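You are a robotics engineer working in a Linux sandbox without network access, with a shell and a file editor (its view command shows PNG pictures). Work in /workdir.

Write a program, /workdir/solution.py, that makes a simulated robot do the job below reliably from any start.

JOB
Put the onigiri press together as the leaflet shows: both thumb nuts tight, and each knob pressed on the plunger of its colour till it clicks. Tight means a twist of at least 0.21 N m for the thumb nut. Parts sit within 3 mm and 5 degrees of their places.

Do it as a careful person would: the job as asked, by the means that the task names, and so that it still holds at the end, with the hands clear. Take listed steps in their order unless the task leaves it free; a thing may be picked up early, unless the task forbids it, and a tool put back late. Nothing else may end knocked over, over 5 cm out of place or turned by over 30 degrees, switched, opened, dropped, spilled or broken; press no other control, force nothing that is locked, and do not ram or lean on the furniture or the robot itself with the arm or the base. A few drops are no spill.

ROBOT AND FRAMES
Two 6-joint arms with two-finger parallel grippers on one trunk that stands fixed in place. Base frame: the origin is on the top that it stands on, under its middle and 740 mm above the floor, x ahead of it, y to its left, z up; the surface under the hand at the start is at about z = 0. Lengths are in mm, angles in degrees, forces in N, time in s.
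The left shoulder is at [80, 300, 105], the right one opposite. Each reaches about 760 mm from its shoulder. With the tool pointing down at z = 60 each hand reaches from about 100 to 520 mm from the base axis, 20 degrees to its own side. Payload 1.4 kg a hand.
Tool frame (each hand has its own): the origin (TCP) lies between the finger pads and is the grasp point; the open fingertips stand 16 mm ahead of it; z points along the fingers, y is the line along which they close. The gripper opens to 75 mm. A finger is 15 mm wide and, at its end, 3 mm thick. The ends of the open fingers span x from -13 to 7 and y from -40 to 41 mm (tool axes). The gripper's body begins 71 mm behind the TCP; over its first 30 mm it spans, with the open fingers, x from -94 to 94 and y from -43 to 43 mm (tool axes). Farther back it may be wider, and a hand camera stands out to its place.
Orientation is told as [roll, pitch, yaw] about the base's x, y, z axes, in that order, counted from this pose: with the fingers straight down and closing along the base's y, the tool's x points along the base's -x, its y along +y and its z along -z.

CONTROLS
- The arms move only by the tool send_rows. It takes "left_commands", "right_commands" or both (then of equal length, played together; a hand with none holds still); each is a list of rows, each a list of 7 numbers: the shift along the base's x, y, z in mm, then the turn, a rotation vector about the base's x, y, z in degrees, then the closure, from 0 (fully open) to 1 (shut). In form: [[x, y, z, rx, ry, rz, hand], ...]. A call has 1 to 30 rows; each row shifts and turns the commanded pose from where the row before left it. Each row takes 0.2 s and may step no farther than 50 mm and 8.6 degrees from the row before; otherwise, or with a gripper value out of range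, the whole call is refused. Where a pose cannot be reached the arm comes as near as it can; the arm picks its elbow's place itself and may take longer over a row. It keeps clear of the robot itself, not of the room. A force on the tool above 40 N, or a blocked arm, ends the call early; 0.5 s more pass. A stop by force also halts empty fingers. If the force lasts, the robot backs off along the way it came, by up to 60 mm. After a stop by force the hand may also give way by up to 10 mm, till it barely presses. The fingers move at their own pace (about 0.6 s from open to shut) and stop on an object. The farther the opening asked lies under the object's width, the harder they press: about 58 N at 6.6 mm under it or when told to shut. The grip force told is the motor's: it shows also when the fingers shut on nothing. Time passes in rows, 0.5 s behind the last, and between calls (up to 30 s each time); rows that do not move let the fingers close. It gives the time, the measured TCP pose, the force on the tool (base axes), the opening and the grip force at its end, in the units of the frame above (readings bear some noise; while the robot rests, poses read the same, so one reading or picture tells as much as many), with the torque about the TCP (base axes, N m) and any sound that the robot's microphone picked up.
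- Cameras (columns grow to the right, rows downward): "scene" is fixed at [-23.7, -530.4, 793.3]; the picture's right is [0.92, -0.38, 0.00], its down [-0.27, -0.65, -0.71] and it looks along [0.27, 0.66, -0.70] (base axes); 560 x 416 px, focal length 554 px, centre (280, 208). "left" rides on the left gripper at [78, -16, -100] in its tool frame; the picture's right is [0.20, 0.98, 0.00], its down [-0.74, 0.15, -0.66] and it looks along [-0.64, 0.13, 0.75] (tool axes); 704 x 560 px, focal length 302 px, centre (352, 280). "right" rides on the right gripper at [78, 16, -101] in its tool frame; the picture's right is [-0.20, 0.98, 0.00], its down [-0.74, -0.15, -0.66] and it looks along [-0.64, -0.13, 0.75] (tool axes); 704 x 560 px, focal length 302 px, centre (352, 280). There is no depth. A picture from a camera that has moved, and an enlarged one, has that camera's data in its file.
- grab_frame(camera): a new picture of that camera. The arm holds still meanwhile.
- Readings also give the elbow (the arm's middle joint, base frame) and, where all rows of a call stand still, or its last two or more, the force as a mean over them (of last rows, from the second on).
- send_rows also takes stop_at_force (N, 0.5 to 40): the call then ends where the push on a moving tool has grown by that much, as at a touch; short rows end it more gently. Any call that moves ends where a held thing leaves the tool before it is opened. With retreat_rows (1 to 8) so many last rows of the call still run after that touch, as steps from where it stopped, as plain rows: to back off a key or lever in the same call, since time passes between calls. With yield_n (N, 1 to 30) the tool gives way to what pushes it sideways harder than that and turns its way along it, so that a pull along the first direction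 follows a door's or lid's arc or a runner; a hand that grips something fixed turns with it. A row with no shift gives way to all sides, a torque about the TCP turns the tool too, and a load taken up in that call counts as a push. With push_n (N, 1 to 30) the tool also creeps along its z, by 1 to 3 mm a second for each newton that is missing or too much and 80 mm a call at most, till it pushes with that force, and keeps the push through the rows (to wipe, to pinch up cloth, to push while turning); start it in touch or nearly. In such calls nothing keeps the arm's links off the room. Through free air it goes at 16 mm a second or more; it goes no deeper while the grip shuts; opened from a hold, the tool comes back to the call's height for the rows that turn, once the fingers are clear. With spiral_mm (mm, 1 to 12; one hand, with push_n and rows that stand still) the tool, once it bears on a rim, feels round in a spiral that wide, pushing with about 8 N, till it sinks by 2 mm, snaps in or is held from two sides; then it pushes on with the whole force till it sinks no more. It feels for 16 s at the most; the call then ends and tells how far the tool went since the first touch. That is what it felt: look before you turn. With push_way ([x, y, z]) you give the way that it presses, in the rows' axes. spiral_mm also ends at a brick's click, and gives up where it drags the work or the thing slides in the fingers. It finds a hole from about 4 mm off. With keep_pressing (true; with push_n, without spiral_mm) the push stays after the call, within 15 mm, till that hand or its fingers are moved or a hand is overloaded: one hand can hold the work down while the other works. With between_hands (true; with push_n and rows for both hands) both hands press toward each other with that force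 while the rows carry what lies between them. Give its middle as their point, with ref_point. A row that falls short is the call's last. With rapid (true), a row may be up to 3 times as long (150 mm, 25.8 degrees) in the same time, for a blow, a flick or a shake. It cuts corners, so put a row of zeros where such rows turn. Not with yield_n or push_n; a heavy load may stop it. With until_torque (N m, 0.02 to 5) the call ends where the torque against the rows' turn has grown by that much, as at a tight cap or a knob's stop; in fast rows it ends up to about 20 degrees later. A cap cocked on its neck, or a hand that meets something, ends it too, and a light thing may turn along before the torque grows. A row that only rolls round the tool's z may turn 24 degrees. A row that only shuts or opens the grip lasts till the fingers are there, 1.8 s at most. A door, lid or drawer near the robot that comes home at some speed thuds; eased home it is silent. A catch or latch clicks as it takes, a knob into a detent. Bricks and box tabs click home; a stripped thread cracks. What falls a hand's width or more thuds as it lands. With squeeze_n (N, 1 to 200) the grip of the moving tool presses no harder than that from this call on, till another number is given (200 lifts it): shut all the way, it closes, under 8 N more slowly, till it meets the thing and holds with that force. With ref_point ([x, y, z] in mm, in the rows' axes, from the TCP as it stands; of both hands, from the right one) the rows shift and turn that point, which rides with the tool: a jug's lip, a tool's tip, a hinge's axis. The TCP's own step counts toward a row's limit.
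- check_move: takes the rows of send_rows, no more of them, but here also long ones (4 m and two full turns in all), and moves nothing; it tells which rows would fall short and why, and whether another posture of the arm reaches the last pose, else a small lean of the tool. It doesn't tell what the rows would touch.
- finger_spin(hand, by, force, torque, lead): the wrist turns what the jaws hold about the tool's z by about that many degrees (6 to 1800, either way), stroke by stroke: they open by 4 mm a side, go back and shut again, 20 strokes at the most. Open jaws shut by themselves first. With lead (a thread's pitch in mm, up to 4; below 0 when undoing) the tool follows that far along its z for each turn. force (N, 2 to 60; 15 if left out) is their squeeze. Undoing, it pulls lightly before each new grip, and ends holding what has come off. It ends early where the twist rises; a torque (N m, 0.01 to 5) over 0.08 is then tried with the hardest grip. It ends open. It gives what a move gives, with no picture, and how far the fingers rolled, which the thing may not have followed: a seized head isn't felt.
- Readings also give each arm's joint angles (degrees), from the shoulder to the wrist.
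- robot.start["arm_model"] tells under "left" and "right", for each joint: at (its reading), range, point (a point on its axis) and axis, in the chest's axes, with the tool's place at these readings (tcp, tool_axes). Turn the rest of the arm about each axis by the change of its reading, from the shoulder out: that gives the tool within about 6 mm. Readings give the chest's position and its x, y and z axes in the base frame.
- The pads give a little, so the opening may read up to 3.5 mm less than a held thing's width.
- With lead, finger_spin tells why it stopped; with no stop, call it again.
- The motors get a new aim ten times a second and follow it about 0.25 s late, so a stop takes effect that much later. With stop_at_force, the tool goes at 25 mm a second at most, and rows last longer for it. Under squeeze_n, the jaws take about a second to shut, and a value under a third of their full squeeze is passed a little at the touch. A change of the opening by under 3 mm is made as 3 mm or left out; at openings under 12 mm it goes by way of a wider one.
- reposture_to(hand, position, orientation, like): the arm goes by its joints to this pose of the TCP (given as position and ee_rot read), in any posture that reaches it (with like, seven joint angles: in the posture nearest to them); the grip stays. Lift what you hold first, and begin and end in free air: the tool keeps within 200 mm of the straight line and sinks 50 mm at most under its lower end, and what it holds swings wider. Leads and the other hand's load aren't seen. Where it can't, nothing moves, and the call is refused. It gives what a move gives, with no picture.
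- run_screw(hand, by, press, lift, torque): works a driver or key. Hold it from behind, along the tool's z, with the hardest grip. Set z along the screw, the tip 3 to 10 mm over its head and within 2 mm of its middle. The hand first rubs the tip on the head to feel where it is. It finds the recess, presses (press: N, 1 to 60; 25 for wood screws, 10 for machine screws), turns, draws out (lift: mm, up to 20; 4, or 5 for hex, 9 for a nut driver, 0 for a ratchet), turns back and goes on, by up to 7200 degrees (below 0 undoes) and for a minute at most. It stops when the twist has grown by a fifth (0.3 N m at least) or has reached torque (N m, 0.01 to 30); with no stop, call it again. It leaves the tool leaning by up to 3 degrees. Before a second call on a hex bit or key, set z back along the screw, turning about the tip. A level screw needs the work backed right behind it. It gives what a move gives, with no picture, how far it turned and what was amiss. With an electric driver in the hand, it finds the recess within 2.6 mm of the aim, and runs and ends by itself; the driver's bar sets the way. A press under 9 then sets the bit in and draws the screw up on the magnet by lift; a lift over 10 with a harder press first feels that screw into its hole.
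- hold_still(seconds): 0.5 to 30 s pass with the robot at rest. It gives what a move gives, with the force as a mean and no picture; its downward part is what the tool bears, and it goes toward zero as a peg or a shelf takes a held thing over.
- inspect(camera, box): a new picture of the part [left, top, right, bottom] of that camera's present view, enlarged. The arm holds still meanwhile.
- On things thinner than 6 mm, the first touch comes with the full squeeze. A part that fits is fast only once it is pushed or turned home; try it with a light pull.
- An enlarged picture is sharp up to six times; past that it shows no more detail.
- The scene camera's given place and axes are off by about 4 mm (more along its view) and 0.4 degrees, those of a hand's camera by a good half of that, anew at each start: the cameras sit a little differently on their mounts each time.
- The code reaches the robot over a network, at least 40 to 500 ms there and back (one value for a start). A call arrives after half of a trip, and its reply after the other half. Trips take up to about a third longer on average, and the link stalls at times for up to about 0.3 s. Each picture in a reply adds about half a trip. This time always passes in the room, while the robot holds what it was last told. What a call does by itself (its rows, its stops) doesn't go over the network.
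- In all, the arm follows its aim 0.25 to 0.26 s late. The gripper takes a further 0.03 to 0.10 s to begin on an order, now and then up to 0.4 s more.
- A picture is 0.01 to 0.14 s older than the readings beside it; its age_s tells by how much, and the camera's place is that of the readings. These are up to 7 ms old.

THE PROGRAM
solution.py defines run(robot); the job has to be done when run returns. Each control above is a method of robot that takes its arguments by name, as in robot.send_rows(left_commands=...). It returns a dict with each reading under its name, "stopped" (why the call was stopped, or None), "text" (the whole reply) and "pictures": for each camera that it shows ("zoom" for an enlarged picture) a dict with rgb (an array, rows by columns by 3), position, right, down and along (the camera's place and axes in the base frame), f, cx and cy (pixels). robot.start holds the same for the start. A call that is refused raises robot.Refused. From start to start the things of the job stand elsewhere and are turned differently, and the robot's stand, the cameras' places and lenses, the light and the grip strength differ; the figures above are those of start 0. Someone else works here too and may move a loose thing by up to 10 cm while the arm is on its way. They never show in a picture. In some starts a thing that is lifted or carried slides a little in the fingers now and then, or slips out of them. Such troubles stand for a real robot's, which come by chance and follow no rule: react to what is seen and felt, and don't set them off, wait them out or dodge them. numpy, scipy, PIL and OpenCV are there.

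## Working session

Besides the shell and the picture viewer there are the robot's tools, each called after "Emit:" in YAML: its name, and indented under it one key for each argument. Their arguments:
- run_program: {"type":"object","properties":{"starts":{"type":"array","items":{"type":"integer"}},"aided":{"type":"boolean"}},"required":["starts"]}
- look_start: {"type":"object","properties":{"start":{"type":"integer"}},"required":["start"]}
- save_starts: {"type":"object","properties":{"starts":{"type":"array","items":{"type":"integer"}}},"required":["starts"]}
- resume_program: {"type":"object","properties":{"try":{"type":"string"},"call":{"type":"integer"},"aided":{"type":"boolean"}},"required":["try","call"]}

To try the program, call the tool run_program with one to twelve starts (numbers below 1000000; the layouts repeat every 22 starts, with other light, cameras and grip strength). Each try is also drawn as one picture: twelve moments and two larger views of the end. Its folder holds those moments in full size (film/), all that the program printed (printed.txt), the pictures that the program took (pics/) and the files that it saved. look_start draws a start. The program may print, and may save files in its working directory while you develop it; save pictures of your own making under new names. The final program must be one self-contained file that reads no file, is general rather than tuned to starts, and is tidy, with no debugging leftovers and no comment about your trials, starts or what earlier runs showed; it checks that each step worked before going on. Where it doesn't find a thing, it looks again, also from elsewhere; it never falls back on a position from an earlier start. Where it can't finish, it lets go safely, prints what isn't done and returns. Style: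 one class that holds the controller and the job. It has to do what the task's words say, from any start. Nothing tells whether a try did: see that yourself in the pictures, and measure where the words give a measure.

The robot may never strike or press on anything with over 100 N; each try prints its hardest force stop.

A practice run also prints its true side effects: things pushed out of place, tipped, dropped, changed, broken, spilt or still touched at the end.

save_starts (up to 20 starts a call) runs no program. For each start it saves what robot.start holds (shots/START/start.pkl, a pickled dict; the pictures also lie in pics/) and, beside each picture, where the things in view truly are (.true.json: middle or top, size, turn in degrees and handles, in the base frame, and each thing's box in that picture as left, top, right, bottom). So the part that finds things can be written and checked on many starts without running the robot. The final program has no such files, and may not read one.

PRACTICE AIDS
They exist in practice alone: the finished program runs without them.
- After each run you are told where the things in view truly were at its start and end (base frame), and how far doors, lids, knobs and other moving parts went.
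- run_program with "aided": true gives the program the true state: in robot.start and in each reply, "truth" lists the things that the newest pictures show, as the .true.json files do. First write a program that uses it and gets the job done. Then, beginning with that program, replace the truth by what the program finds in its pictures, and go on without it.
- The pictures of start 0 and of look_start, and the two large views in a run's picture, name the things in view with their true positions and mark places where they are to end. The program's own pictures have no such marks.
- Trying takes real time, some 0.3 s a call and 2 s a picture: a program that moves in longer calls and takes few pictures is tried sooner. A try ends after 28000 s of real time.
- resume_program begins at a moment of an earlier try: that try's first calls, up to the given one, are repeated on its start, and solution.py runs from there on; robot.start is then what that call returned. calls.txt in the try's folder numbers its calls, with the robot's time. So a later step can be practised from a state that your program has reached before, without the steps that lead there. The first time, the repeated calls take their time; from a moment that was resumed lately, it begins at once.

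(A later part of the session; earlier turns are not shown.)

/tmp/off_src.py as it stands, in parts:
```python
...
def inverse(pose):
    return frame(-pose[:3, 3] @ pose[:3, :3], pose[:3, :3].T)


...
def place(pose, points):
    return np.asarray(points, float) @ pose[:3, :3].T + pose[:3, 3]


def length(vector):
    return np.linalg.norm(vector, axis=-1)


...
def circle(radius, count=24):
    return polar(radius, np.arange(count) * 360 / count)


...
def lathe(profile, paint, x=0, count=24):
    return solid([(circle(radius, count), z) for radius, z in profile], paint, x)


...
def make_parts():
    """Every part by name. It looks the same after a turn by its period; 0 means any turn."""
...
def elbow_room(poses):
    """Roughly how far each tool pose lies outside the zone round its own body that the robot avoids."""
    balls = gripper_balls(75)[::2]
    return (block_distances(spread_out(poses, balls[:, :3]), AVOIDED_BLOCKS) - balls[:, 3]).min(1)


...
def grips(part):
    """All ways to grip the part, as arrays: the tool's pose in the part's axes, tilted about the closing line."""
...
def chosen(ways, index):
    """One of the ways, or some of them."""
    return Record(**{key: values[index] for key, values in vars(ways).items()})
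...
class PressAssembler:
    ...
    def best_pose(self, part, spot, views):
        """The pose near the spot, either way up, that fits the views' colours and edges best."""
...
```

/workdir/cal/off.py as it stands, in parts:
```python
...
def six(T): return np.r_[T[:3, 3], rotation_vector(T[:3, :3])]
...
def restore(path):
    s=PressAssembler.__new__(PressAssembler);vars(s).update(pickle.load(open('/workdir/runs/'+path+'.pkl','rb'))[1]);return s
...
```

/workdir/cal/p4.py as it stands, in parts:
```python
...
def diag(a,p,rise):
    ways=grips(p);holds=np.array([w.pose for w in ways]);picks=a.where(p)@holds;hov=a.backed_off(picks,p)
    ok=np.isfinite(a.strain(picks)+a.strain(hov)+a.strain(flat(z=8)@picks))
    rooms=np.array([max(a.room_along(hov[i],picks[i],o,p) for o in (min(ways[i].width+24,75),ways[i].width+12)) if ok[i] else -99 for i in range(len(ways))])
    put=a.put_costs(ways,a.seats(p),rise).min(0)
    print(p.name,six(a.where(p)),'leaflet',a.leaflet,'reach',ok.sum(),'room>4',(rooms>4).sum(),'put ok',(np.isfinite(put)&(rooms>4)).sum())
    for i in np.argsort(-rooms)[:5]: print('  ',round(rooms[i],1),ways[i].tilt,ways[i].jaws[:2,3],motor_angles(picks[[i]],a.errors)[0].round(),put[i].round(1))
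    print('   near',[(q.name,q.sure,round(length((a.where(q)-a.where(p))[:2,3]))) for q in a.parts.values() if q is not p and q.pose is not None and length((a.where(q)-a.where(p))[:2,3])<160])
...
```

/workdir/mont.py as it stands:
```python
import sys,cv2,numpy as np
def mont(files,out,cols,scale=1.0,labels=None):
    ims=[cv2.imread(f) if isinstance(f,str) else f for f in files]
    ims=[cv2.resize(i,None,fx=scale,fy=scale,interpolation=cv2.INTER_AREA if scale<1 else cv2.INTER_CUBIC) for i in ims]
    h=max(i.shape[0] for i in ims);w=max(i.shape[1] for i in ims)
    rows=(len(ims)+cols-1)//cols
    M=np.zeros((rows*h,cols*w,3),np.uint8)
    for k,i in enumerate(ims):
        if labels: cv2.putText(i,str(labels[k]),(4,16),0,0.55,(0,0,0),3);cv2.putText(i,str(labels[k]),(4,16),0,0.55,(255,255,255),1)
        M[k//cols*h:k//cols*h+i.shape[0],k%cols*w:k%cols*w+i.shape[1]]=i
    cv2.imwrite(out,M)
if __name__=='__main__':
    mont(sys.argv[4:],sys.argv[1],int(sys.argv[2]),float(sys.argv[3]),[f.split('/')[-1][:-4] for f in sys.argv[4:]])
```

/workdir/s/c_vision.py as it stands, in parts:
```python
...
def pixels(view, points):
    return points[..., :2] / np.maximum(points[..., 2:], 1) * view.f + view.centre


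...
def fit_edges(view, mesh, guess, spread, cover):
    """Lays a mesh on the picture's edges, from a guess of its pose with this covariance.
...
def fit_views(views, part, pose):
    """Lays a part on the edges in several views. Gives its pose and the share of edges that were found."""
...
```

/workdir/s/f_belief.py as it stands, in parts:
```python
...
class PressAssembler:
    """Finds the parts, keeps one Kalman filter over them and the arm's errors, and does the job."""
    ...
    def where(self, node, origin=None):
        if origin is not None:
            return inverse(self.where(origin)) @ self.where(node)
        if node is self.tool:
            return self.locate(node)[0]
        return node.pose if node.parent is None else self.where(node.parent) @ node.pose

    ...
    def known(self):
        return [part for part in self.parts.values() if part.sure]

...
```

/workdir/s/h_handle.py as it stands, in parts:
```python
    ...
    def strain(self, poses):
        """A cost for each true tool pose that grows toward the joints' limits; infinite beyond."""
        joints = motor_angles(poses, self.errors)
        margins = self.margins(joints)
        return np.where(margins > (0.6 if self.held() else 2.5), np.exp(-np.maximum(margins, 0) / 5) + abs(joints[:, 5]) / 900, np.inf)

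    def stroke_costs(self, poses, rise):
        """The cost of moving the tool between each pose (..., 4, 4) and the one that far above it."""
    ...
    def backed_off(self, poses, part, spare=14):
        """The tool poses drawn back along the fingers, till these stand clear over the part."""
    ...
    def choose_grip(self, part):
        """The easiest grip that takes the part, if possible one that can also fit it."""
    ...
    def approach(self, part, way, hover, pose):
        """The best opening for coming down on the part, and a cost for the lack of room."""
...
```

Emit:
run_program:
  starts: [200,201,202,203]
  aided: true

```text
start 200: the program ran to its end; ended at 1131 s after 703 calls; force stops 0; side effects: none; picture: runs/037_start200/film.png
truly, at the start (base frame, mm): onigiri press base middle [283.0, 172.0, 57.0], turned -90.0 degrees; mould plate middle [395.0, 146.0, 9.0], turned -84.0 degrees; heart ring middle [94.0, -11.0, 18.0], turned 75.0 degrees; heart plunger middle [323.0, -74.0, 45.0], turned -158.0 degrees; triangle ring middle [152.0, 191.0, 18.0], turned 71.0 degrees; triangle plunger middle [169.0, 66.0, 45.0], turned -72.0 degrees; round ring middle [223.0, -79.0, 18.0], turned -136.0 degrees; round plunger middle [373.0, -2.0, 45.0], turned -19.0 degrees; guide bar middle [473.0, 80.0, 6.0], turned -91.0 degrees; pink knob middle [378.0, 398.0, 15.0], turned 65.0 degrees; yellow knob middle [227.0, 375.0, 15.0], turned 119.0 degrees; green knob middle [194.0, 280.0, 15.0], turned 102.0 degrees; thumb nut middle [474.0, 397.0, 9.0], turned 18.0 degrees; thumb nut middle [413.0, 333.0, 9.0], turned -44.0 degrees; upper bento tier middle [405.0, -215.0, 26.0], turned -87.0 degrees; green divider middle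 [270.0, -275.0, 25.0], turned -90.0 degrees
truly, at the end (base frame, mm): onigiri press base middle [283.0, 172.0, 57.0], turned -90.0 degrees; mould plate middle [283.0, 171.0, 29.0], turned -90.0 degrees; heart ring middle [282.0, 235.0, 49.0], turned -89.0 degrees; heart plunger middle [282.0, 235.0, 82.0], turned -89.0 degrees; triangle ring middle [287.0, 171.0, 49.0], turned -90.0 degrees; triangle plunger middle [289.0, 171.0, 82.0], turned -90.0 degrees; round ring middle [284.0, 108.0, 49.0], turned -118.0 degrees; round plunger middle [284.0, 108.0, 82.0], turned -23.0 degrees; guide bar middle [283.0, 171.0, 97.0], turned -90.0 degrees; pink knob middle [282.0, 235.0, 128.0], turned 38.0 degrees; yellow knob middle [285.0, 171.0, 128.0], turned -115.0 degrees; green knob middle [284.0, 108.0, 128.0], turned -138.0 degrees; thumb nut middle [284.0, 56.0, 111.0], turned -63.0 degrees; thumb nut middle [282.0, 288.0, 111.0], turned -116.0 degrees; pink band middle [190.0, -390.0, 50.0], turned -90.0 degrees; bento box middle [320.0, -425.0, 23.0], turned -90.0 degrees
Trying again, as dropped.
Trying again, as dropped.
Trying again, as dropped.
Trying again, as no free way for the arm.
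END [] cpu 101

start 201: the program ran to its end; ended at 350 s after 208 calls; force stops 0; side effects: none; picture: runs/037_start201/film.png
truly, at the start (base frame, mm): onigiri press base middle [326.0, 270.0, 57.0], turned -91.0 degrees; mould plate middle [420.0, 260.0, 9.0], turned -89.0 degrees; heart ring middle [345.0, 483.0, 18.0], turned 91.0 degrees; heart plunger middle [185.0, 194.0, 45.0], turned -44.0 degrees; triangle ring middle [232.0, 308.0, 18.0], turned -101.0 degrees; triangle plunger middle [246.0, 1.0, 45.0], turned -25.0 degrees; round ring middle [151.0, 97.0, 18.0], turned -132.0 degrees; round plunger middle [455.0, 94.0, 45.0], turned -86.0 degrees; guide bar middle [527.0, 230.0, 6.0], turned -95.0 degrees; pink knob middle [212.0, 381.0, 15.0], turned 165.0 degrees; yellow knob middle [420.0, 447.0, 15.0], turned 8.0 degrees; green knob middle [145.0, 297.0, 15.0], turned 121.0 degrees; thumb nut middle [133.0, 420.0, 9.0], turned 21.0 degrees; thumb nut middle [470.0, 396.0, 9.0], turned -95.0 degrees; folded blue t-shirt middle [205.0, 659.0, 30.0], turned -89.0 degrees; folded blue t-shirt middle [211.0, 665.0, 10.0], turned -91.0 degrees
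truly, at the end (base frame, mm): onigiri press base middle [326.0, 270.0, 57.0], turned -91.0 degrees; mould plate middle [327.0, 270.0, 29.0], turned -91.0 degrees; heart ring middle [327.0, 332.0, 49.0], turned -91.0 degrees; heart plunger middle [185.0, 194.0, 45.0], turned -44.0 degrees; triangle ring middle [324.0, 273.0, 49.0], turned 29.0 degrees; triangle plunger middle [246.0, 1.0, 45.0], turned -25.0 degrees; round ring middle [154.0, 266.0, 25.0], turned -76.0 degrees; round plunger middle [455.0, 94.0, 45.0], turned -86.0 degrees; guide bar middle [527.0, 230.0, 6.0], turned -95.0 degrees; pink knob middle [212.0, 381.0, 15.0], turned 165.0 degrees; yellow knob middle [420.0, 447.0, 15.0], turned 8.0 degrees; green knob middle [141.0, 304.0, 15.0], turned 121.0 degrees; thumb nut middle [133.0, 420.0, 9.0], turned 21.0 degrees; thumb nut middle [470.0, 396.0, 9.0], turned -95.0 degrees; pink band middle [240.0, -290.0, 50.0], turned -90.0 degrees; bento box middle [370.0, -325.0, 23.0], turned -90.0 degrees
Trying again, as dropped.
Trying again, as dropped.
Trying again, as there is no way to grip the round ring.
Trying again, as there is no way to grip the round ring.
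Trying again, as there is no way to grip the round ring.
Trying again, as there is no way to grip the round ring.
Trying again, as there is no way to grip the round ring.
Trying again, as there is no way to grip the round ring.
Trying again, as there is no way to grip the round ring.
Trying again, as there is no way to grip the round ring.
Trying again, as there is no way to grip the round ring.
END ['round ring', 'heart plunger', 'triangle plunger', 'round plunger', 'guide bar', 'first thumb nut', 'second thumb nut', 'pink knob', 'yellow knob', 'green knob'] cpu 47

start 202: the program ran to its end; ended at 978 s after 782 calls; force stops 0; side effects: none; picture: runs/037_start202/film.png
truly, at the start (base frame, mm): onigiri press base middle [349.0, 174.0, 57.0], turned -87.0 degrees; mould plate middle [453.0, 175.0, 9.0], turned -91.0 degrees; heart ring middle [324.0, 363.0, 18.0], turned 136.0 degrees; heart plunger middle [307.0, -76.0, 45.0], turned 130.0 degrees; triangle ring middle [238.0, 109.0, 18.0], turned 103.0 degrees; triangle plunger middle [477.0, -70.0, 45.0], turned 78.0 degrees; round ring middle [123.0, 103.0, 18.0], turned -118.0 degrees; round plunger middle [376.0, -38.0, 45.0], turned -1.0 degrees; guide bar middle [520.0, 177.0, 6.0], turned -88.0 degrees; pink knob middle [223.0, 302.0, 15.0], turned -164.0 degrees; yellow knob middle [225.0, 378.0, 15.0], turned 53.0 degrees; green knob middle [143.0, 314.0, 15.0], turned 90.0 degrees; thumb nut middle [460.0, 386.0, 9.0], turned -101.0 degrees; thumb nut middle [439.0, 321.0, 9.0], turned 119.0 degrees; green divider middle [320.0, -275.0, 25.0], turned -90.0 degrees; green divider middle [320.0, -235.0, 25.0], turned -90.0 degrees
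truly, at the end (base frame, mm): onigiri press base middle [349.0, 174.0, 57.0], turned -87.0 degrees; mould plate middle [349.0, 174.0, 29.0], turned -87.0 degrees; heart ring middle [345.0, 236.0, 49.0], turned -87.0 degrees; heart plunger middle [345.0, 236.0, 82.0], turned -87.0 degrees; triangle ring middle [346.0, 178.0, 49.0], turned 33.0 degrees; triangle plunger middle [346.0, 171.0, 82.0], turned 153.0 degrees; round ring middle [352.0, 111.0, 49.0], turned 2.0 degrees; round plunger middle [353.0, 111.0, 82.0], turned 12.0 degrees; guide bar middle [349.0, 174.0, 97.0], turned -88.0 degrees; pink knob middle [345.0, 236.0, 128.0], turned 138.0 degrees; yellow knob middle [348.0, 175.0, 128.0], turned 88.0 degrees; green knob middle [353.0, 111.0, 128.0], turned -87.0 degrees; thumb nut middle [354.0, 58.0, 111.0], turned -152.0 degrees; thumb nut middle [344.0, 290.0, 111.0], turned 118.0 degrees; pink band middle [240.0, -390.0, 50.0], turned -90.0 degrees; bento box middle [370.0, -425.0, 23.0], turned -90.0 degrees
Trying again, as dropped.
Trying again, as the arm was stopped: stopped in row 7 (left hand): the held thing left the tool; the commanded pose is now the measured one.
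Trying again, as dropped.
Trying again, as dropped.
Trying again, as the yellow knob does not lie right in the fingers.
END [] cpu 97

start 203: the program ran to its end; ended at 1590 s after 932 calls; force stops 0; side effects: none; picture: runs/037_start203/film.png
truly, at the start (base frame, mm): onigiri press base middle [364.0, 183.0, 57.0], turned -90.0 degrees; mould plate middle [465.0, 170.0, 9.0], turned -88.0 degrees; heart ring middle [187.0, 376.0, 18.0], turned 123.0 degrees; heart plunger middle [105.0, 135.0, 45.0], turned 74.0 degrees; triangle ring middle [101.0, 58.0, 18.0], turned 153.0 degrees; triangle plunger middle [253.0, 5.0, 45.0], turned -172.0 degrees; round ring middle [212.0, 185.0, 18.0], turned -95.0 degrees; round plunger middle [186.0, -77.0, 45.0], turned -74.0 degrees; guide bar middle [534.0, 145.0, 6.0], turned -89.0 degrees; pink knob middle [266.0, 109.0, 15.0], turned 69.0 degrees; yellow knob middle [375.0, 359.0, 15.0], turned -156.0 degrees; green knob middle [229.0, 274.0, 15.0], turned 94.0 degrees; thumb nut middle [509.0, 396.0, 9.0], turned -7.0 degrees; thumb nut middle [519.0, 315.0, 9.0], turned 105.0 degrees; green divider middle [320.0, -275.0, 25.0], turned -90.0 degrees; green divider middle [320.0, -235.0, 25.0], turned -90.0 degrees
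truly, at the end (base frame, mm): onigiri press base middle [364.0, 183.0, 57.0], turned -90.0 degrees; mould plate middle [364.0, 183.0, 29.0], turned -90.0 degrees; heart ring middle [364.0, 245.0, 49.0], turned -90.0 degrees; heart plunger middle [365.0, 245.0, 82.0], turned -90.0 degrees; triangle ring middle [369.0, 183.0, 49.0], turned -90.0 degrees; triangle plunger middle [364.0, 187.0, 82.0], turned 30.0 degrees; round ring middle [364.0, 120.0, 49.0], turned 22.0 degrees; round plunger middle [365.0, 121.0, 82.0], turned -37.0 degrees; guide bar middle [365.0, 182.0, 97.0], turned -90.0 degrees; pink knob middle [365.0, 245.0, 128.0], turned -147.0 degrees; yellow knob middle [366.0, 183.0, 128.0], turned -150.0 degrees; green knob middle [365.0, 121.0, 128.0], turned 47.0 degrees; thumb nut middle [365.0, 67.0, 111.0], turned -66.0 degrees; thumb nut middle [364.0, 299.0, 111.0], turned 68.0 degrees; pink band middle [240.0, -390.0, 50.0], turned -90.0 degrees; bento box middle [370.0, -425.0, 23.0], turned -90.0 degrees
Trying again, as dropped.
Trying again, as the heart ring does not lie right in the fingers.
Trying again, as dropped.
Trying again, as dropped.
Trying again, as dropped.
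END [] cpu 180
```

```bash
cd /workdir; for s in 200 201 202 203; do echo == $s; grep -E "DROPPED|FOUND|MISHAP|examined|put_down|spot " runs/037_start$s/log.txt | grep -v "Error('dropped" | cut -c1-190 | awk '!(/no way to grip/ && c++>0)' | head -40; done
```

```text
== 200
[42 t67] DROPPED mould plate 0.28 [358.36 149.23 137.23]
[47 t77] spot mould plate [389. 154.   6.] 0.87
[53 t87] examined mould plate [294.56 131.61   7.93   8.2    1.22  90.41] 7.46 0.0
[55 t94] spot mould plate [398.  82.   6.] 1.77
[61 t104] examined mould plate [389.47 147.23  -0.21   0.25  -0.01 -83.58] 0.23 0.89
[64 t114] FOUND mould plate (array([389.32, 147.22,   8.5 ]), 0) [[391.0, 147.0, 9.0]]
[275 t418] DROPPED first thumb nut 0.28 [393.03 318.95 112.19]
[280 t427] spot first thumb nut [407. 334.  15.] 0.27
[284 t435] spot first thumb nut [416. 334.   6.] 0.53
[290 t444] examined first thumb nut [411.92 333.72   0.25   0.65  -0.29  90.44] 0.64 0.69
[293 t451] FOUND first thumb nut (array([412.06, 333.81,   9.  ]), 0) [[474.0, 397.0, 9.0], [413.0, 333.0, 9.0]]
[552 t890] DROPPED yellow knob 0.6 [281.61 268.59 165.92]
[559 t899] spot yellow knob [245. 379.   6.] 0.86
[567 t913] examined yellow knob [233.25 394.37  11.22  54.56 -72.4   90.43] 79.06 0.57
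[574 t926] spot yellow knob [182. 316. 114.] 0.75
[586 t939] examined yellow knob [233.54 394.61  10.6   39.83 -88.74 109.5 ] 78.97 0.64
[595 t954] spot yellow knob [245. 379.   6.] 2.25
[605 t965] examined yellow knob [233.26 394.72  11.18  43.55 -85.37 104.8 ] 79.3 0.57
[610 t980] FOUND yellow knob (array([234.06, 379.92,  13.33]), 80) [[235.0, 378.0, 14.0]]
[668 t1064] MISHAP RuntimeError('no free way for the arm') | travel:1287 < carry:1754 < carry:2228 < fit:1913 < step:2109 < assemble:2122
== 201
[66 t122] DROPPED heart ring 0.74 [320.29 356.38 135.4 ]
[73 t132] spot heart ring [344. 379.   6.] 0.75
[81 t143] examined heart ring [322.52 381.39  26.05 -14.59 -11.01 -74.58] 17.0 0.8
[84 t151] FOUND heart ring (array([322.57, 386.89,  43.3 ]), 17) [[325.0, 389.0, 43.0]]
[162 t268] DROPPED round ring 0.78 [315.54 194.59 167.21]
[167 t278] spot round ring [344. -98.  24.] 0.79
[173 t291] examined round ring [ 274.34 -212.85  118.72  -25.22   39.66  -68.66] 44.05 0
[175 t297] spot round ring [146. 253.  15.] 0.86
[187 t311] examined round ring [132.71 259.74  24.98  -9.39  89.81  12.69] 90.05 0.89
[192 t320] FOUND round ring (array([150.11, 264.32,  24.86]), 90) [[154.0, 266.0, 25.0]]
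[192 t320] MISHAP RuntimeError('there is no way to grip the round ring') | pick:1682 < fit:1902 < step:2109 < assemble:2122
== 202
[41 t49] DROPPED mould plate 0.64 [336.99 169.2  104.11]
[46 t56] spot mould plate [353. 163.  24.] 0.92
[52 t65] examined mould plate [342.95 168.34  26.39 -10.36  10.6  -87.31] 13.42 0.88
[55 t71] FOUND mould plate (array([344.29, 168.08,  34.71]), 14) [[363.0, 171.0, 35.0]]
[72 t90] MISHAP RuntimeError('the arm was stopped: stopped in row 7 (left hand): the held thing left the tool; the commanded pose is now the measured one') | travel:1292 < view_points:1394 <
[79 t100] spot mould plate [353. 163.  15.] 0.89
[85 t108] examined mould plate [336.13 163.3   28.39  -8.86  10.11 -81.65] 12.33 0.86
[88 t115] FOUND mould plate (array([338.02, 163.5 ,  36.86]), 12) [[357.0, 167.0, 36.0]]
[152 t196] DROPPED triangle ring 0.38 [259.19 136.28 106.02]
[157 t204] spot triangle ring [272. 127.   6.] 0.75
[163 t211] examined triangle ring [ 241.71  123.89   -0.86    0.15    0.48 -153.26] 0.37 0.73
[166 t218] FOUND triangle ring (array([241.45, 123.81,  18.  ]), 0) [[257.0, 126.0, 18.0]]
[595 t752] DROPPED yellow knob 0.73 [318.93 235.05 169.16]
[602 t760] spot yellow knob [407.  64.   6.] 0.03
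[606 t766] spot yellow knob [407.  64.   6.] 0.03
[608 t770] spot yellow knob [353.  82.   6.] 0.04
[612 t776] spot yellow knob [ 308. -143.   15.] 0.33
[616 t780] spot yellow knob [ 308. -152.    6.] 0.25
[621 t792] spot yellow knob [146. 397.  42.] 0.77
[633 t803] examined yellow knob [113.48 391.55  11.81   4.82  84.34  56.2 ] 80.27 0.67
[636 t809] FOUND yellow knob (array([125.73, 399.51,  13.8 ]), 80) [[142.0, 400.0, 14.0]]
[675 t842] MISHAP RuntimeError('the yellow knob does not lie right in the fingers') | line_up:1765 < fit:1920 < step:2109 < assemble:2122
[678 t844] put_down yellow knob [419.59 354.71   0.39  -0.67   1.8   28.92] 1.9
[688 t863] spot yellow knob [425. 352.   6.] 0.9
[694 t869] examined yellow knob [423.72 355.89   0.32  -0.02   0.33 -78.75] 0.31 0.77
[697 t876] FOUND yellow knob (array([423.2 , 356.24,  15.  ]), 0) [[440.0, 360.0, 15.0]]
== 203
[100 t198] DROPPED heart ring 0.57 [278.5  334.08 144.67]
[107 t207] spot heart ring [308. 280.   6.] 0.92
[117 t220] examined heart ring [301.95 305.75  16.59  95.97  19.74 -63.31] 91.25 0.29
[121 t230] spot heart ring [263. 298.  42.] 1.32
[129 t242] examined heart ring [294.97 309.12  29.16  26.95 -93.44  64.1 ] 90.45 0.54
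[133 t251] spot heart ring [317. 307.   6.] 1.0
[139 t259] examined heart ring [293.03 311.32  25.23  91.12 -13.99 -36.8 ] 90.07 0.83
[142 t266] FOUND heart ring (array([283.21, 296.  ,  24.23]), 90) [[290.0, 297.0, 24.0]]
[156 t292] put_down heart ring [180.07 101.79   2.41   5.7    0.26  -9.78] 5.7
[193 t344] MISHAP RuntimeError('the heart ring does not lie right in the fingers') | line_up:1765 < fit:1920 < step:2109 < assemble:2122
[306 t509] DROPPED triangle plunger 0.33 [280.96  45.18 132.54]
[311 t518] spot triangle plunger [209.  10.  24.] 0.76
[321 t529] examined triangle plunger [ 211.45    1.81   15.62 -108.9    -5.6    84.39] 95.13 0.7
[326 t539] FOUND triangle plunger (array([172.08,  24.41,  11.56]), 96) [[179.0, 22.0, 9.0]]
[658 t1106] DROPPED pink knob 0.28 [268.7  114.   163.31]
[665 t1116] spot pink knob [137. 154.  15.] 0.89
[677 t1130] examined pink knob [141.31 152.77  11.61 -47.4  -64.96  13.04] 80.2 0.55
[686 t1144] spot pink knob [326. 253.  15.] 0.9
[692 t1154] examined pink knob [320.83 231.77  26.08 -58.09 113.1  -28.48] 124.62 0.0
[696 t1163] spot pink knob [326. 181.  15.] 0.53
[704 t1177] examined pink knob [324.34 237.61  28.15 135.74  30.92   3.58] 139.16 0.0
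[708 t1187] spot pink knob [128. 163.  15.] 1.77
[720 t1202] examined pink knob [142.1  153.57  10.67 -89.23 -15.59  84.45] 80.38 0.52
[724 t1212] spot pink knob [362. 298.   6.] 0.42
[726 t1217] spot pink knob [362. 298.   6.] 0.42
[728 t1222] spot pink knob [362. 298.   6.] 0.51
[734 t1232] examined pink knob [322.24 251.84   3.15 -28.07  46.98 -52.5 ] 52.65 0.0
[736 t1244] spot pink knob [326. 235.  15.] 0.95
[746 t1256] examined pink knob [ 326.64  256.44    8.95  -52.22  -62.52 -104.56] 68.47 0.0
[750 t1265] spot pink knob [353.  64.  15.] 0.24
[754 t1270] spot pink knob [326. 307.   6.] 1.17
[764 t1286] examined pink knob [318.94 295.37  11.68  95.92  15.3  134.02] 71.21 0.0
[766 t1296] spot pink knob [362. 298.  15.] 0.79
[772 t1309] examined pink knob [348.04 311.41  10.29  68.37  67.91 -89.49] 83.84 0.0
[774 t1318] spot pink knob [137. 118.  78.] 0.68
[784 t1330] examined pink knob [142.17 153.22  11.6  -81.99 -27.51  70.54] 79.72 0.56
[789 t1340] FOUND pink knob (array([129.85, 160.34,  14.22]), 79) [[135.0, 162.0, 14.0]]
[836 t1415] DROPPED yellow knob 0.34 [374.33 308.85 200.64]
[841 t1423] spot yellow knob [425. 460.  15.] 0.06
[843 t1430] spot yellow knob [425. 469.   6.] 0.93
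```

```bash
cd /workdir; cat cal/off.py | head -40; ls runs/037_start203/*.pkl | xargs -n1 basename | tr '\n' ' '; cat > /tmp/v1.py <<'E'
import sys, pickle; sys.path.insert(0,'/workdir/cal')
from off import *
parts = make_parts(); tiles=[]
for f in ['037_start203/examine677','037_start200/examine567']:
    d = pickle.load(open('/workdir/runs/%s.pkl'%f,'rb')); part = parts[d['part']]
    close=[Record(**v) for v in d['close']]
    pose,q = PressAssembler.best_pose(None, part, d['spot'], close)
    row=[]
    for v in close:
        fit = fit_edges(v, part.mesh, inverse(v.pose)@pose, np.eye(6)*.01, v.cover)
        c = pixels(v, place(inverse(v.pose)@pose, part.middle)).astype(int); r=int(v.f*28/length((inverse(v.pose)@pose)[:3,3]))
        im = cv2.resize(v.rgb[max(c[1]-r,0):c[1]+r, max(c[0]-r,0):c[0]+r, ::-1], (400,400), interpolation=cv2.INTER_CUBIC); k=400/(2*r)
        for (a,b),e in zip(pixels(v, place(fit.pose, fit.points)), fit.errors): cv2.circle(im,(int((a-c[0]+r)*k),int((b-c[1]+r)*k)),2,(255,0,0) if abs(e)<1.2 else (0,0,0),-1)
        row.append(im); print(f, round(fit.quality,2), round(v.f))
    tiles.append(np.hstack(row))
cv2.imwrite('/tmp/m.jpg', np.vstack(tiles))
E
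python3 /tmp/v1.py
```

```text
import os;os.environ['OMP_NUM_THREADS']='1';os.environ['OPENBLAS_NUM_THREADS']='1'
import sys,pickle,glob,time,json
exec(compile(''.join(open(f).read() for f in sorted(glob.glob('/workdir/s/[a-x]_*.py'))),'/tmp/off_src.py','exec'))
open('/tmp/off_src.py','w').write(''.join(open(f).read() for f in sorted(glob.glob('/workdir/s/[a-x]_*.py'))))
np.set_printoptions(precision=2, suppress=True, linewidth=200)
def six(T): return np.r_[T[:3, 3], rotation_vector(T[:3, :3])]
def tpose(t):
    T=flat(*t['centre'][:2],0,t['yaw']);n=t['name']
    return T@flat(0,-4.3 if 'triangle' in n else .8 if 'heart' in n else 0)
def restore(path):
    s=PressAssembler.__new__(PressAssembler);vars(s).update(pickle.load(open('/workdir/runs/'+path+'.pkl','rb'))[1]);return s
FILL={7:[('green knob',250,420)],3:[('thumb nut',300,430)],20:[('thumb nut',330,350)]}
def layout(k):
    a=PressAssembler(Record(start=pickle.load(open(f'/workdir/shots/{k}/start.pkl','rb'))))
    th=json.load(open(f'/workdir/shots/{k}/pics/000_right.true.json'))['things']+[dict(name=n,centre=[x,y,0],yaw=0) for n,x,y in FILL.get(k,[])]
    for t in th:
        for p in a.parts.values():
            if p.pose is None and (t['name'].split()[-2:]==p.name.split()[-2:] or p.kind=='base' and 'press base' in t['name']):
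                a.assume(p,None,tpose(t if p.kind!='base' else {**t,'yaw':t['yaw']%180-180}),ON_TABLE);p.sure=True;break
    a.place_leaflet();return a
before_heart_ring.pkl before_pink_knob.pkl before_triangle_plunger.pkl before_yellow_knob.pkl examine117.pkl examine129.pkl examine139.pkl examine321.pkl examine677.pkl examine692.pkl examine704.pkl examine720.pkl examine734.pkl examine746.pkl examine764.pkl examine772.pkl examine784.pkl examine849.pkl examine857.pkl first_thumb_nut.pkl found_142.pkl found_326.pkl found_789.pkl found_860.pkl green_knob.pkl guide_bar.pkl heart_plunger.pkl heart_ring.pkl mould_plate.pkl pink_knob.pkl round_plunger.pkl round_ring.pkl second_thumb_nut.pkl survey.pkl triangle_plunger.pkl triangle_ring.pkl yellow_knob.pkl 037_start203/examine677 0.51 885
037_start203/examine677 0.45 761
037_start203/examine677 0.44 804
037_start200/examine567 0.53 706
037_start200/examine567 0.32 908
037_start200/examine567 0.44 683
```

View /tmp/m.jpg

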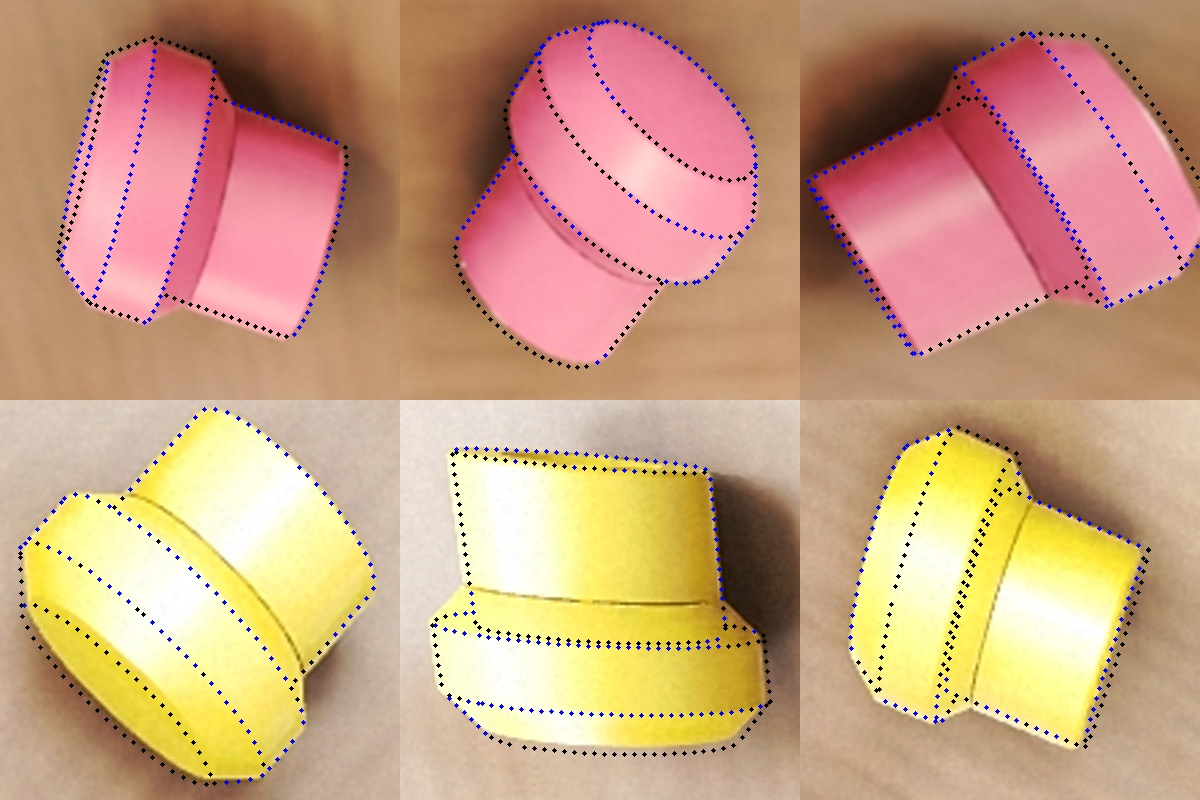

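```bash
cd /workdir; cat > /tmp/v2.py <<'E'
import sys, pickle; sys.path.insert(0,'/workdir/cal')
from off import *
parts = make_parts(); sets=[]
for f in ['037_start203/examine677','037_start200/examine567','037_start203/examine784','037_start202/examine633']:
    d = pickle.load(open('/workdir/runs/%s.pkl'%f,'rb')); part = parts[d['part']]
    close=[Record(**v) for v in d['close']]
    pose,q = PressAssembler.best_pose(None, part, d['spot'], close); sets.append((part,close,pose)); print(q)
def score(p):
    mesh = lathe([(p[0],0),(p[0],p[1]),(p[2],p[3]),(p[2],p[4]),(p[5],p[6])],'pink',count=32); o=[]
    for part,close,pose in sets:
        for v in close:
            fit = fit_edges(v, mesh, inverse(v.pose)@pose, np.diag([.7]*3+[2]*3)**2, v.cover)
            o.append(np.mean(np.exp(-(fit.errors/1.0)**2)))
    return np.mean(o)
p=np.array([12,14,15.8,18,25.5,12,30.]); best=score(p); print(best)
for step in (.5,.25,.25):
    for i in range(7):
        for s in (1,-1):
            while True:
                q=p.copy(); q[i]+=s*step; c=score(q)
                if c>best: p,best=q,c
                else: break
    print(p,best)
E
python3 /tmp/v2.py
```

```text
0.5503412348157145
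0.5665596550069417
0.5583098611730751
0.6655019957063473
0.5561699790897138
[12.  14.  14.8 18.  26.  12.  30. ] 0.5872103369268086
[12.  14.  14.8 18.  26.  12.  30. ] 0.5872103369268086
[12.  14.  14.8 18.  26.  12.  30. ] 0.5872103369268086
```

```bash
cd /workdir; cat > /tmp/v3.py <<'E'
import sys, pickle; sys.path.insert(0,'/workdir/cal')
from off import *
a=restore('037_start201/found_192'); part=a.parts['round ring']
a.allowed=lambda *x,**k: True
print(six(a.where(part)), [(p.name,a.where(p)[:2,3]) for p in a.known() if length((a.where(p)-a.where(part))[:2,3])<110])
ways=grips(part); ok=np.isfinite(a.stroke_costs(a.where(part)@ways.pose,8)); print(len(ok), ok.sum())
ways=chosen(ways,ok); picks=a.where(part)@ways.pose; hov=a.backed_off(picks,part)
for i in range(0,len(picks),max(len(picks)//15,1)):
    w=chosen(ways,i); print(w.tilt, picks[i][:3,2], round(a.strain(hov[[i]])[0],2), a.approach(part,w,hov[i],picks[i]), elbow_room(picks[[i]]))
print(a.choose_grip(part))
E
python3 /tmp/v3.py
```

```text
[132.64 260.    24.87  -8.94  89.85  12.88] [('heart plunger', array([180.23, 192.54])), ('round ring', array([132.64, 260.  ])), ('green knob', array([137.09, 302.86]))]
3144 430
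-150 [ 0.84  0.23 -0.5 ] 0.23 (0, inf) [-55.11]
-135 [ 0.63  0.38 -0.67] 0.36 (0, inf) [-60.86]
-120 [ 0.42  0.37 -0.83] 0.49 (0, inf) [-65.79]
-110 [ 0.21  0.57 -0.79] inf (0, inf) [-43.49]
-95 [ 0.29 -0.79 -0.54] inf (0, inf) [-70.52]
-70 [-0.14 -0.85 -0.5 ] inf (0, inf) [-49.97]
45 [-0.61 -0.49 -0.63] inf (0, inf) [9.94]
60 [-0.55  0.13 -0.83] 0.56 (0, inf) [3.07]
70 [-0.45  0.41 -0.79] inf (0, inf) [4.57]
75 [-0.14 -0.49 -0.86] 0.14 (0, inf) [-49.58]
85 [-0.21  0.5  -0.84] 0.51 (0, inf) [10.8]
95 [ 0.19 -0.43 -0.88] 0.15 (0, inf) [-63.23]
105 [ 0.13  0.57 -0.81] 0.52 (0, inf) [-4.06]
110 [ 0.44 -0.34 -0.83] 0.56 (0, inf) [-51.67]
120 [ 0.58 -0.27 -0.77] inf (0, inf) [-61.5]
135 [ 0.59  0.54 -0.6 ] inf (0, inf) [-30.14]
None
```

```bash
cd /workdir; cat > /tmp/v2.py <<'E'
import sys, pickle; sys.path.insert(0,'/workdir/cal')
from off import *
parts = make_parts(); sets=[]
for f in ['037_start203/examine677','037_start200/examine567','037_start203/examine784','037_start202/examine633']:
    d = pickle.load(open('/workdir/runs/%s.pkl'%f,'rb')); part = parts[d['part']]
    close=[Record(**v) for v in d['close']]
    pose,q = PressAssembler.best_pose(None, part, d['spot'], close); sets.append((part,close,pose))
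def score(p):
    mesh = lathe([(p[0],0),(p[0],p[1]),(p[2],p[3]),(p[2],p[4]),(p[5],p[6])],'pink',count=32); o=[]
    for part,close,pose in sets:
        for v in close:
            fit = fit_edges(v, mesh, inverse(v.pose)@pose, np.diag([1.5]*3+[3]*3)**2, v.cover)
            o.append(fit.quality)
    return np.mean(o)
for p in ([11.8,17.99,15.6,18,25.2,12,30],[12,14,15.6,18,25.5,12,30],[12,14,16,18,26,12,30],[12,14,15,18,26,12,30]): print(p, score(p))
p=np.array([12,14,15.8,18,25.5,12,30.]); best=score(p); print(best)
for step in (.5,.3,.3):
    for i in (0,1,3,4,5,6):
        for s in (1,-1):
            while True:
                q=p.copy(); q[i]+=s*step; c=score(q)
                if c>best+.002: p,best=q,c
                else: break
    print(p,best)
E
python3 /tmp/v2.py
```

```text
[11.8, 17.99, 15.6, 18, 25.2, 12, 30] 0.580994364176031
[12, 14, 15.6, 18, 25.5, 12, 30] 0.6327406513195062
[12, 14, 16, 18, 26, 12, 30] 0.5418382361990036
[12, 14, 15, 18, 26, 12, 30] 0.5499588143054605
0.6349542224936995
[12.  13.5 15.8 18.  24.5 12.  29. ] 0.7557548014441746
[12.  13.2 15.8 17.7 24.8 12.  29. ] 0.8175753474552413
[12.  13.2 15.8 17.7 24.8 12.  29. ] 0.8175753474552413
```

```bash
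cd /workdir; cat > /tmp/v2.py <<'E'
import sys, pickle; sys.path.insert(0,'/workdir/cal')
from off import *
parts = make_parts(); sets=[]
for f in ['037_start203/examine677','037_start200/examine567','037_start202/examine633','037_start202/examine694']:
    d = pickle.load(open('/workdir/runs/%s.pkl'%f,'rb')); part = parts[d['part']]
    close=[Record(**v) for v in d['close']]
    pose,q = PressAssembler.best_pose(None, part, d['spot'], close); sets.append((part,close,pose))
def score(p):
    mesh = lathe(p,'pink',count=32); o=[]
    for part,close,pose in sets:
        o.append(np.mean([fit_edges(v, mesh, inverse(v.pose)@pose, np.diag([1.5]*3+[3]*3)**2, v.cover).quality for v in close]))
    part.mesh=mesh
    return np.array(o), fit_views(close,part,pose)[0][2,3]
for p in ([(11.8, 0), (11.8, 18), (15.6, 18), (15.6, 25.2), (12, 30)],[(12,0),(12,13.2),(15.8,17.7),(15.8,24.8),(12,29)],[(12,0.7),(12,13.9),(15.8,18.4),(15.8,25.5),(12,29.7)],[(11.3,0),(12,0.7),(12,14),(15.8,18.5),(15.8,25.6),(12,29.9)],[(12,0.5),(12,13.8),(15.7,18.3),(15.7,25.4),(12,29.7)]): print(p, score(p))
E
python3 /tmp/v2.py; sed -n 1,101p s/a_geom.py | grep -n -A14 "def settled"
```

```text
[(11.8, 0), (11.8, 18), (15.6, 18), (15.6, 25.2), (12, 30)] (array([0.53, 0.57, 0.66, 0.77]), np.float64(0.29386691158930844))
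[(12, 0), (12, 13.2), (15.8, 17.7), (15.8, 24.8), (12, 29)] (array([0.78, 0.84, 0.84, 0.76]), np.float64(-1.0396181887087916))
[(12, 0.7), (12, 13.9), (15.8, 18.4), (15.8, 25.5), (12, 29.7)] (array([0.78, 0.84, 0.84, 0.76]), np.float64(-1.7323495160716058))
[(11.3, 0), (12, 0.7), (12, 14), (15.8, 18.5), (15.8, 25.6), (12, 29.9)] (array([0.74, 0.82, 0.74, 0.75]), np.float64(-1.904455163420205))
[(12, 0.5), (12, 13.8), (15.7, 18.3), (15.7, 25.4), (12, 29.7)] (array([0.8 , 0.84, 0.84, 0.77]), np.float64(-0.847915217268038))
83:def settled(pose):
84-    """Where a part that is let go on the table comes to rest: upright, unless it leans far over."""
85-    if lean(pose) > 45:
86-        return pose
87-    upright = frame(turn=lean(pose) * unit(np.cross(pose[:3, 2], UP))) @ pose
88-    return flat(*pose[:2, 3], yaw=heading(upright))
89-
90-
91-def polar(radius, angle):
92-    return radius * np.array([np.cos(np.radians(angle)), np.sin(np.radians(angle))]).T
93-
94-
95-def straight(start, end, shift=10, turn=4):
96-    """Evenly spaced poses after start up to end."""
97-    step = gap(start, end)
```

```bash
cd /workdir; p(){ awk -v a=$2 -v b=$3 '{n=substr($1,2)+0} n>=a && n<=b' runs/$1/log.txt | grep -v "] lag" | cut -c1-${4:-200}; }; p 037_start203 156 215; echo; p 037_start202 636 678; echo; p 037_start200 655 675
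```

```text
[156 t292]   look x3.3 0.1s hearin q0.88 v0.8
[156 t292] put_down heart ring [180.07 101.79   2.41   5.7    0.26  -9.78] 5.7
[159 t298]   look x1.0 0.2s bas! q0.36 v0.7; moupla! q0.41 v0.3; heaplu q0.84 v1.0; pinkno! q0.11 v0.4 c0.5; tririn q0.67 v1.0; rourin q0.72 v0.8; hearin q0.85 v0.8
[162 t303] lowered [ 2.43 -1.67 -0.35 -0.45 -0.5   0.02] [-0.6, 0.7, 2.6] None
[165 t307]   look x3.3 0.1s hearin q0.67 v0.9; triplu q0.81 v0.4 s9; rourin! q0.41 v0.3
[165 t307] plan heart ring 5 72.6 0.61
[168 t312]   look x1.0 0.2s bas q0.77 v0.5; moupla q0.90 v0.4; hearin q0.69 v1.0 s7; heaplu q0.76 v0.5; pinkno q0.80 v1.0; tririn q0.64 v0.5; triplu q0.73 v0.4; yelkno q0.86 v1.0; rourin q0.78 v1.0; r
[170 t314]   look x3.3 0.2s hearin~ q0.50 v1.0; pinkno q0.70 v0.3
[176 t324] grip heart ring 47.8 48.6
[178 t326]   look x3.0 0.2s pinkno q0.53 v0.5; hearin! q0.38 v0.8
[180 t331]   look x1.0 0.2s bas q0.60 v0.3; moupla q0.86 v0.4; guibar q0.82 v0.5; pinkno q0.84 v0.4; tririn q0.81 v0.6; rourin q0.76 v1.0; grekno q0.80 v1.0; firthunut q0.54 v0.9; hearin q0.63 v0.8
[186 t337]   look x2.0 0.2s moupla q0.88 v0.3; pinkno q0.85 v0.3; hearin! q0.32 v0.7
[186 t337] line_up heart ring 9.5 [-0.18  1.03  0.22 -0.08  0.18  0.06] hand [  -0.47    0.3    29.51    0.06 -174.49    0.05]
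[192 t344]   look x2.0 0.2s moupla q0.90 v0.3; hearin! q0.28 v0.7
[193 t344]   look x3.0 0.2s moupla q0.85 v0.3; hearin! q0.25 v0.7
[193 t344] MISHAP RuntimeError('the heart ring does not lie right in the fingers') | line_up:1765 < fit:1920 < step:2109 < assemble:2122
[196 t348]   look x3.0 0.2s moupla q0.87 v0.3; hearin! q0.38 v0.8
[198 t350]   look x1.0 0.2s bas q0.63 v0.3; moupla q0.86 v0.4; guibar q0.81 v0.5; pinkno q0.87 v0.4; tririn q0.87 v0.6; rourin q0.74 v1.0; grekno q0.77 v1.0; firthunut~ q0.49 v0.8; hearin q0.56 v0.8
[203 t356]   look x2.0 0.2s moupla q0.85 v0.3; hearin~ q0.46 v0.7
[203 t356] line_up heart ring 9.5 [-0.4  -0.61  0.26 -0.06  0.01  0.2 ] hand [  -0.14    0.22   28.9    -0.23 -174.55    0.15]
[204 t358] lowered [ 0.18  0.31  1.07  0.21 -0.12  0.24] [-0.4, 0.0, 3.0] None
[208 t363]   look x2.0 0.2s bas q0.61 v0.4; moupla q0.83 v0.7; hearin q0.63 v0.8
[208 t363] confirm heart ring True [-0.13  0.4   0.5  -0.39  0.04  0.18]
[208 t363] DONE heart ring wall 315
[208 t363] CHECKPOINT heart_ring call 208
[210 t363] plan triangle ring -5 61.14 2.76
[213 t369]   look x1.0 0.2s moupla q0.92 v0.3; hearin q0.88 v0.8; heaplu q0.82 v1.0; pinkno q0.70 v0.7; tririn q0.68 v1.0; triplu q0.80 v0.7; rourin q0.75 v1.0; rouplu q0.82 v0.7; firthunut~ q0.81 v0.

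[636 t809]   look x3.3 0.1s yelkno q0.53 v1.0 c0.6
[636 t809] FOUND yellow knob (array([125.73, 399.51,  13.8 ]), 80) [[142.0, 400.0, 14.0]]
[636 t809] CHECKPOINT found_636 call 636
[642 t812] plan yellow knob 50 43.2 2.14
[645 t816]   look x1.0 0.1s yelkno q0.77 v1.0; grekno q0.91 v1.0 s7
[648 t817]   look x3.3 0.1s yelkno q0.59 v1.0 c0.5
[654 t821]   look x3.3 0.1s yelkno! q0.47 v1.0 c0.6
[661 t828] grip yellow knob 30.1 31.2
[663 t830]   look x3.3 0.0s 
[666 t836]   look x1.0 0.2s guibar q0.78 v0.7; hearin q0.65 v0.3; pinkno q0.70 v1.0; triplu q0.81 v0.3; firthunut q0.82 v0.8; secthunut q0.79 v0.9
[672 t840]   look x1.7 0.3s guibar q0.76 v0.5; hearin! q0.38 v0.6; pinkno q0.67 v1.0; tririn q0.65 v0.7; triplu q0.65 v0.4; rourin q0.72 v0.7; rouplu q0.64 v0.4
[672 t840] line_up yellow knob 17.0 [-0.59 -0.61 -0.18 -0.32  0.03  0.02] hand [  15.3    -0.05   19.69  -31.95 -126.72   14.89]
[674 t842]   look x1.7 0.3s guibar q0.76 v0.5; hearin~ q0.42 v0.6; pinkno q0.66 v1.0; tririn q0.70 v0.7; triplu q0.66 v0.4; rourin q0.71 v0.7; rouplu q0.62 v0.4
[675 t842]   look x3.3 0.1s 
[675 t842] MISHAP RuntimeError('the yellow knob does not lie right in the fingers') | line_up:1765 < fit:1920 < step:2109 < assemble:2122
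[678 t844]   look x3.3 0.1s 
[678 t844] put_down yellow knob [419.59 354.71   0.39  -0.67   1.8   28.92] 1.9

[655 t1050]   look x1.0 0.3s bas q0.76 v0.3; moupla q0.75 v0.3; guibar q0.80 v0.4; hearin q0.77 v0.4; pinkno q0.74 v1.0; tririn q0.59 v0.3; grekno q0.97 v1.0; firthunut q0.86 v1.0
[658 t1053]   look x3.3 0.1s grekno q0.97 v1.0
[662 t1056]   look x3.3 0.1s grekno q0.92 v1.0
[666 t1062] grip green knob 29.8 31.2
[668 t1064]   look x3.3 0.1s grekno q0.93 v0.7
[668 t1064] CHECKPOINT before_green_knob call 668
[668 t1064] MISHAP RuntimeError('no free way for the arm') | travel:1287 < carry:1754 < carry:2228 < fit:1913 < step:2109 < assemble:2122
[671 t1074]   look x3.3 0.1s grekno q0.89 v0.7
[675 t1087]   look x1.0 0.3s bas q0.75 v0.6; guibar q0.82 v0.4; hearin q0.66 v0.4; pinkno q0.75 v1.0; yelkno q0.88 v1.0; firthunut q0.82 v0.9; grekno q0.78 v0.7
```

```bash
cd /workdir; r=runs/037_start203; python3 mont.py /tmp/m.jpg 3 0.62 $r/fit0142.jpg $r/fit0156.jpg $r/fit0170.jpg $r/fit0186.jpg runs/037_start202/fit0663.jpg runs/037_start202/fit0672.jpg
```

```text
(no output)
```

View /tmp/m.jpg

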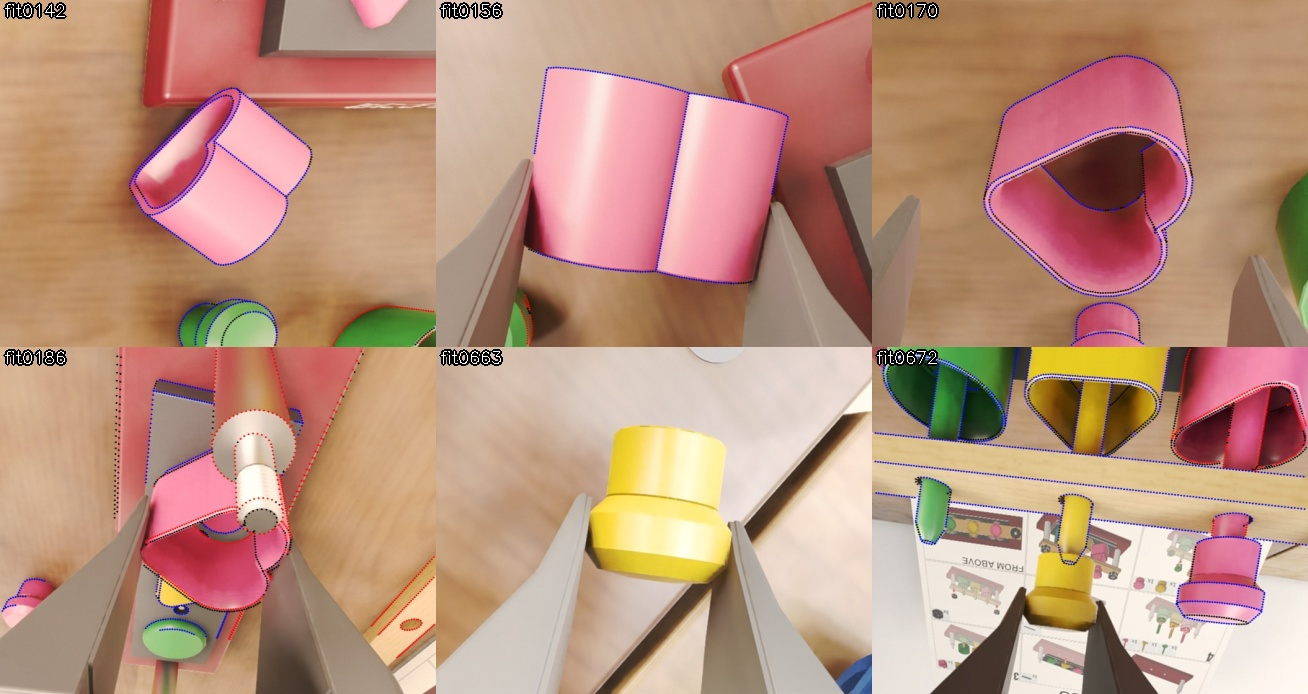

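```bash
cd /workdir; r=runs/037_start203; awk '{n=substr($1,2)+0} n>=80 && n<=100' $r/log.txt | grep hearin | cut -c1-150; ls $r/pics | grep zoom | grep png | sed -n '1,60p' | tr '\n' ' ' | cut -c1-600; grep -c . $r/calls.txt; grep -n "^ *170\b\|^ *9[0-9]\b" $r/calls.txt | cut -c1-110 | head -14
```

```text
[89 t180]   look x1.0 0.1s hearin q0.50 v1.0
[92 t182]   look x3.3 0.1s hearin q0.56 v1.0
[98 t191]   look x3.0 0.1s hearin q0.50 v0.8
020_zoom.png 024_zoom.png 027_zoom.png 031_zoom.png 076_zoom.png 080_zoom.png 088_zoom.png 100_zoom.png 105_zoom.png 116_zoom.png 123_zoom.png 138_zoom.png 140_zoom.png 145_zoom.png 152_zoom.png 154_zoom.png 158_zoom.png 165_zoom.png 167_zoom.png 169_zoom.png 170_zoom.png 173_zoom.png 180_zoom.png 183_zoom.png 188_zoom.png 198_zoom.png 203_zoom.png 212_zoom.png 221_zoom.png 227_zoom.png 228_zoom.png 231_zoom.png 239_zoom.png 244_zoom.png 253_zoom.png 259_zoom.png 263_zoom.png 270_zoom.png 274_zoom.png 290_zoom.png 294_zoom.png 304_zoom.png 306_zoom.png 310_zoom.png 318_zoom.png 323_zoom.png 33
932
90:90 180.8 s check_move
91:91 182.4 s send_rows
92:92 182.8 s inspect
93:93 185.4 s send_rows
94:94 186.5 s send_rows
95:95 187.6 s send_rows
96:96 189.2 s send_rows
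97:97 190.9 s send_rows
98:98 191.3 s inspect
99:99 192.2 s check_move
170:170 314.6 s inspect
```

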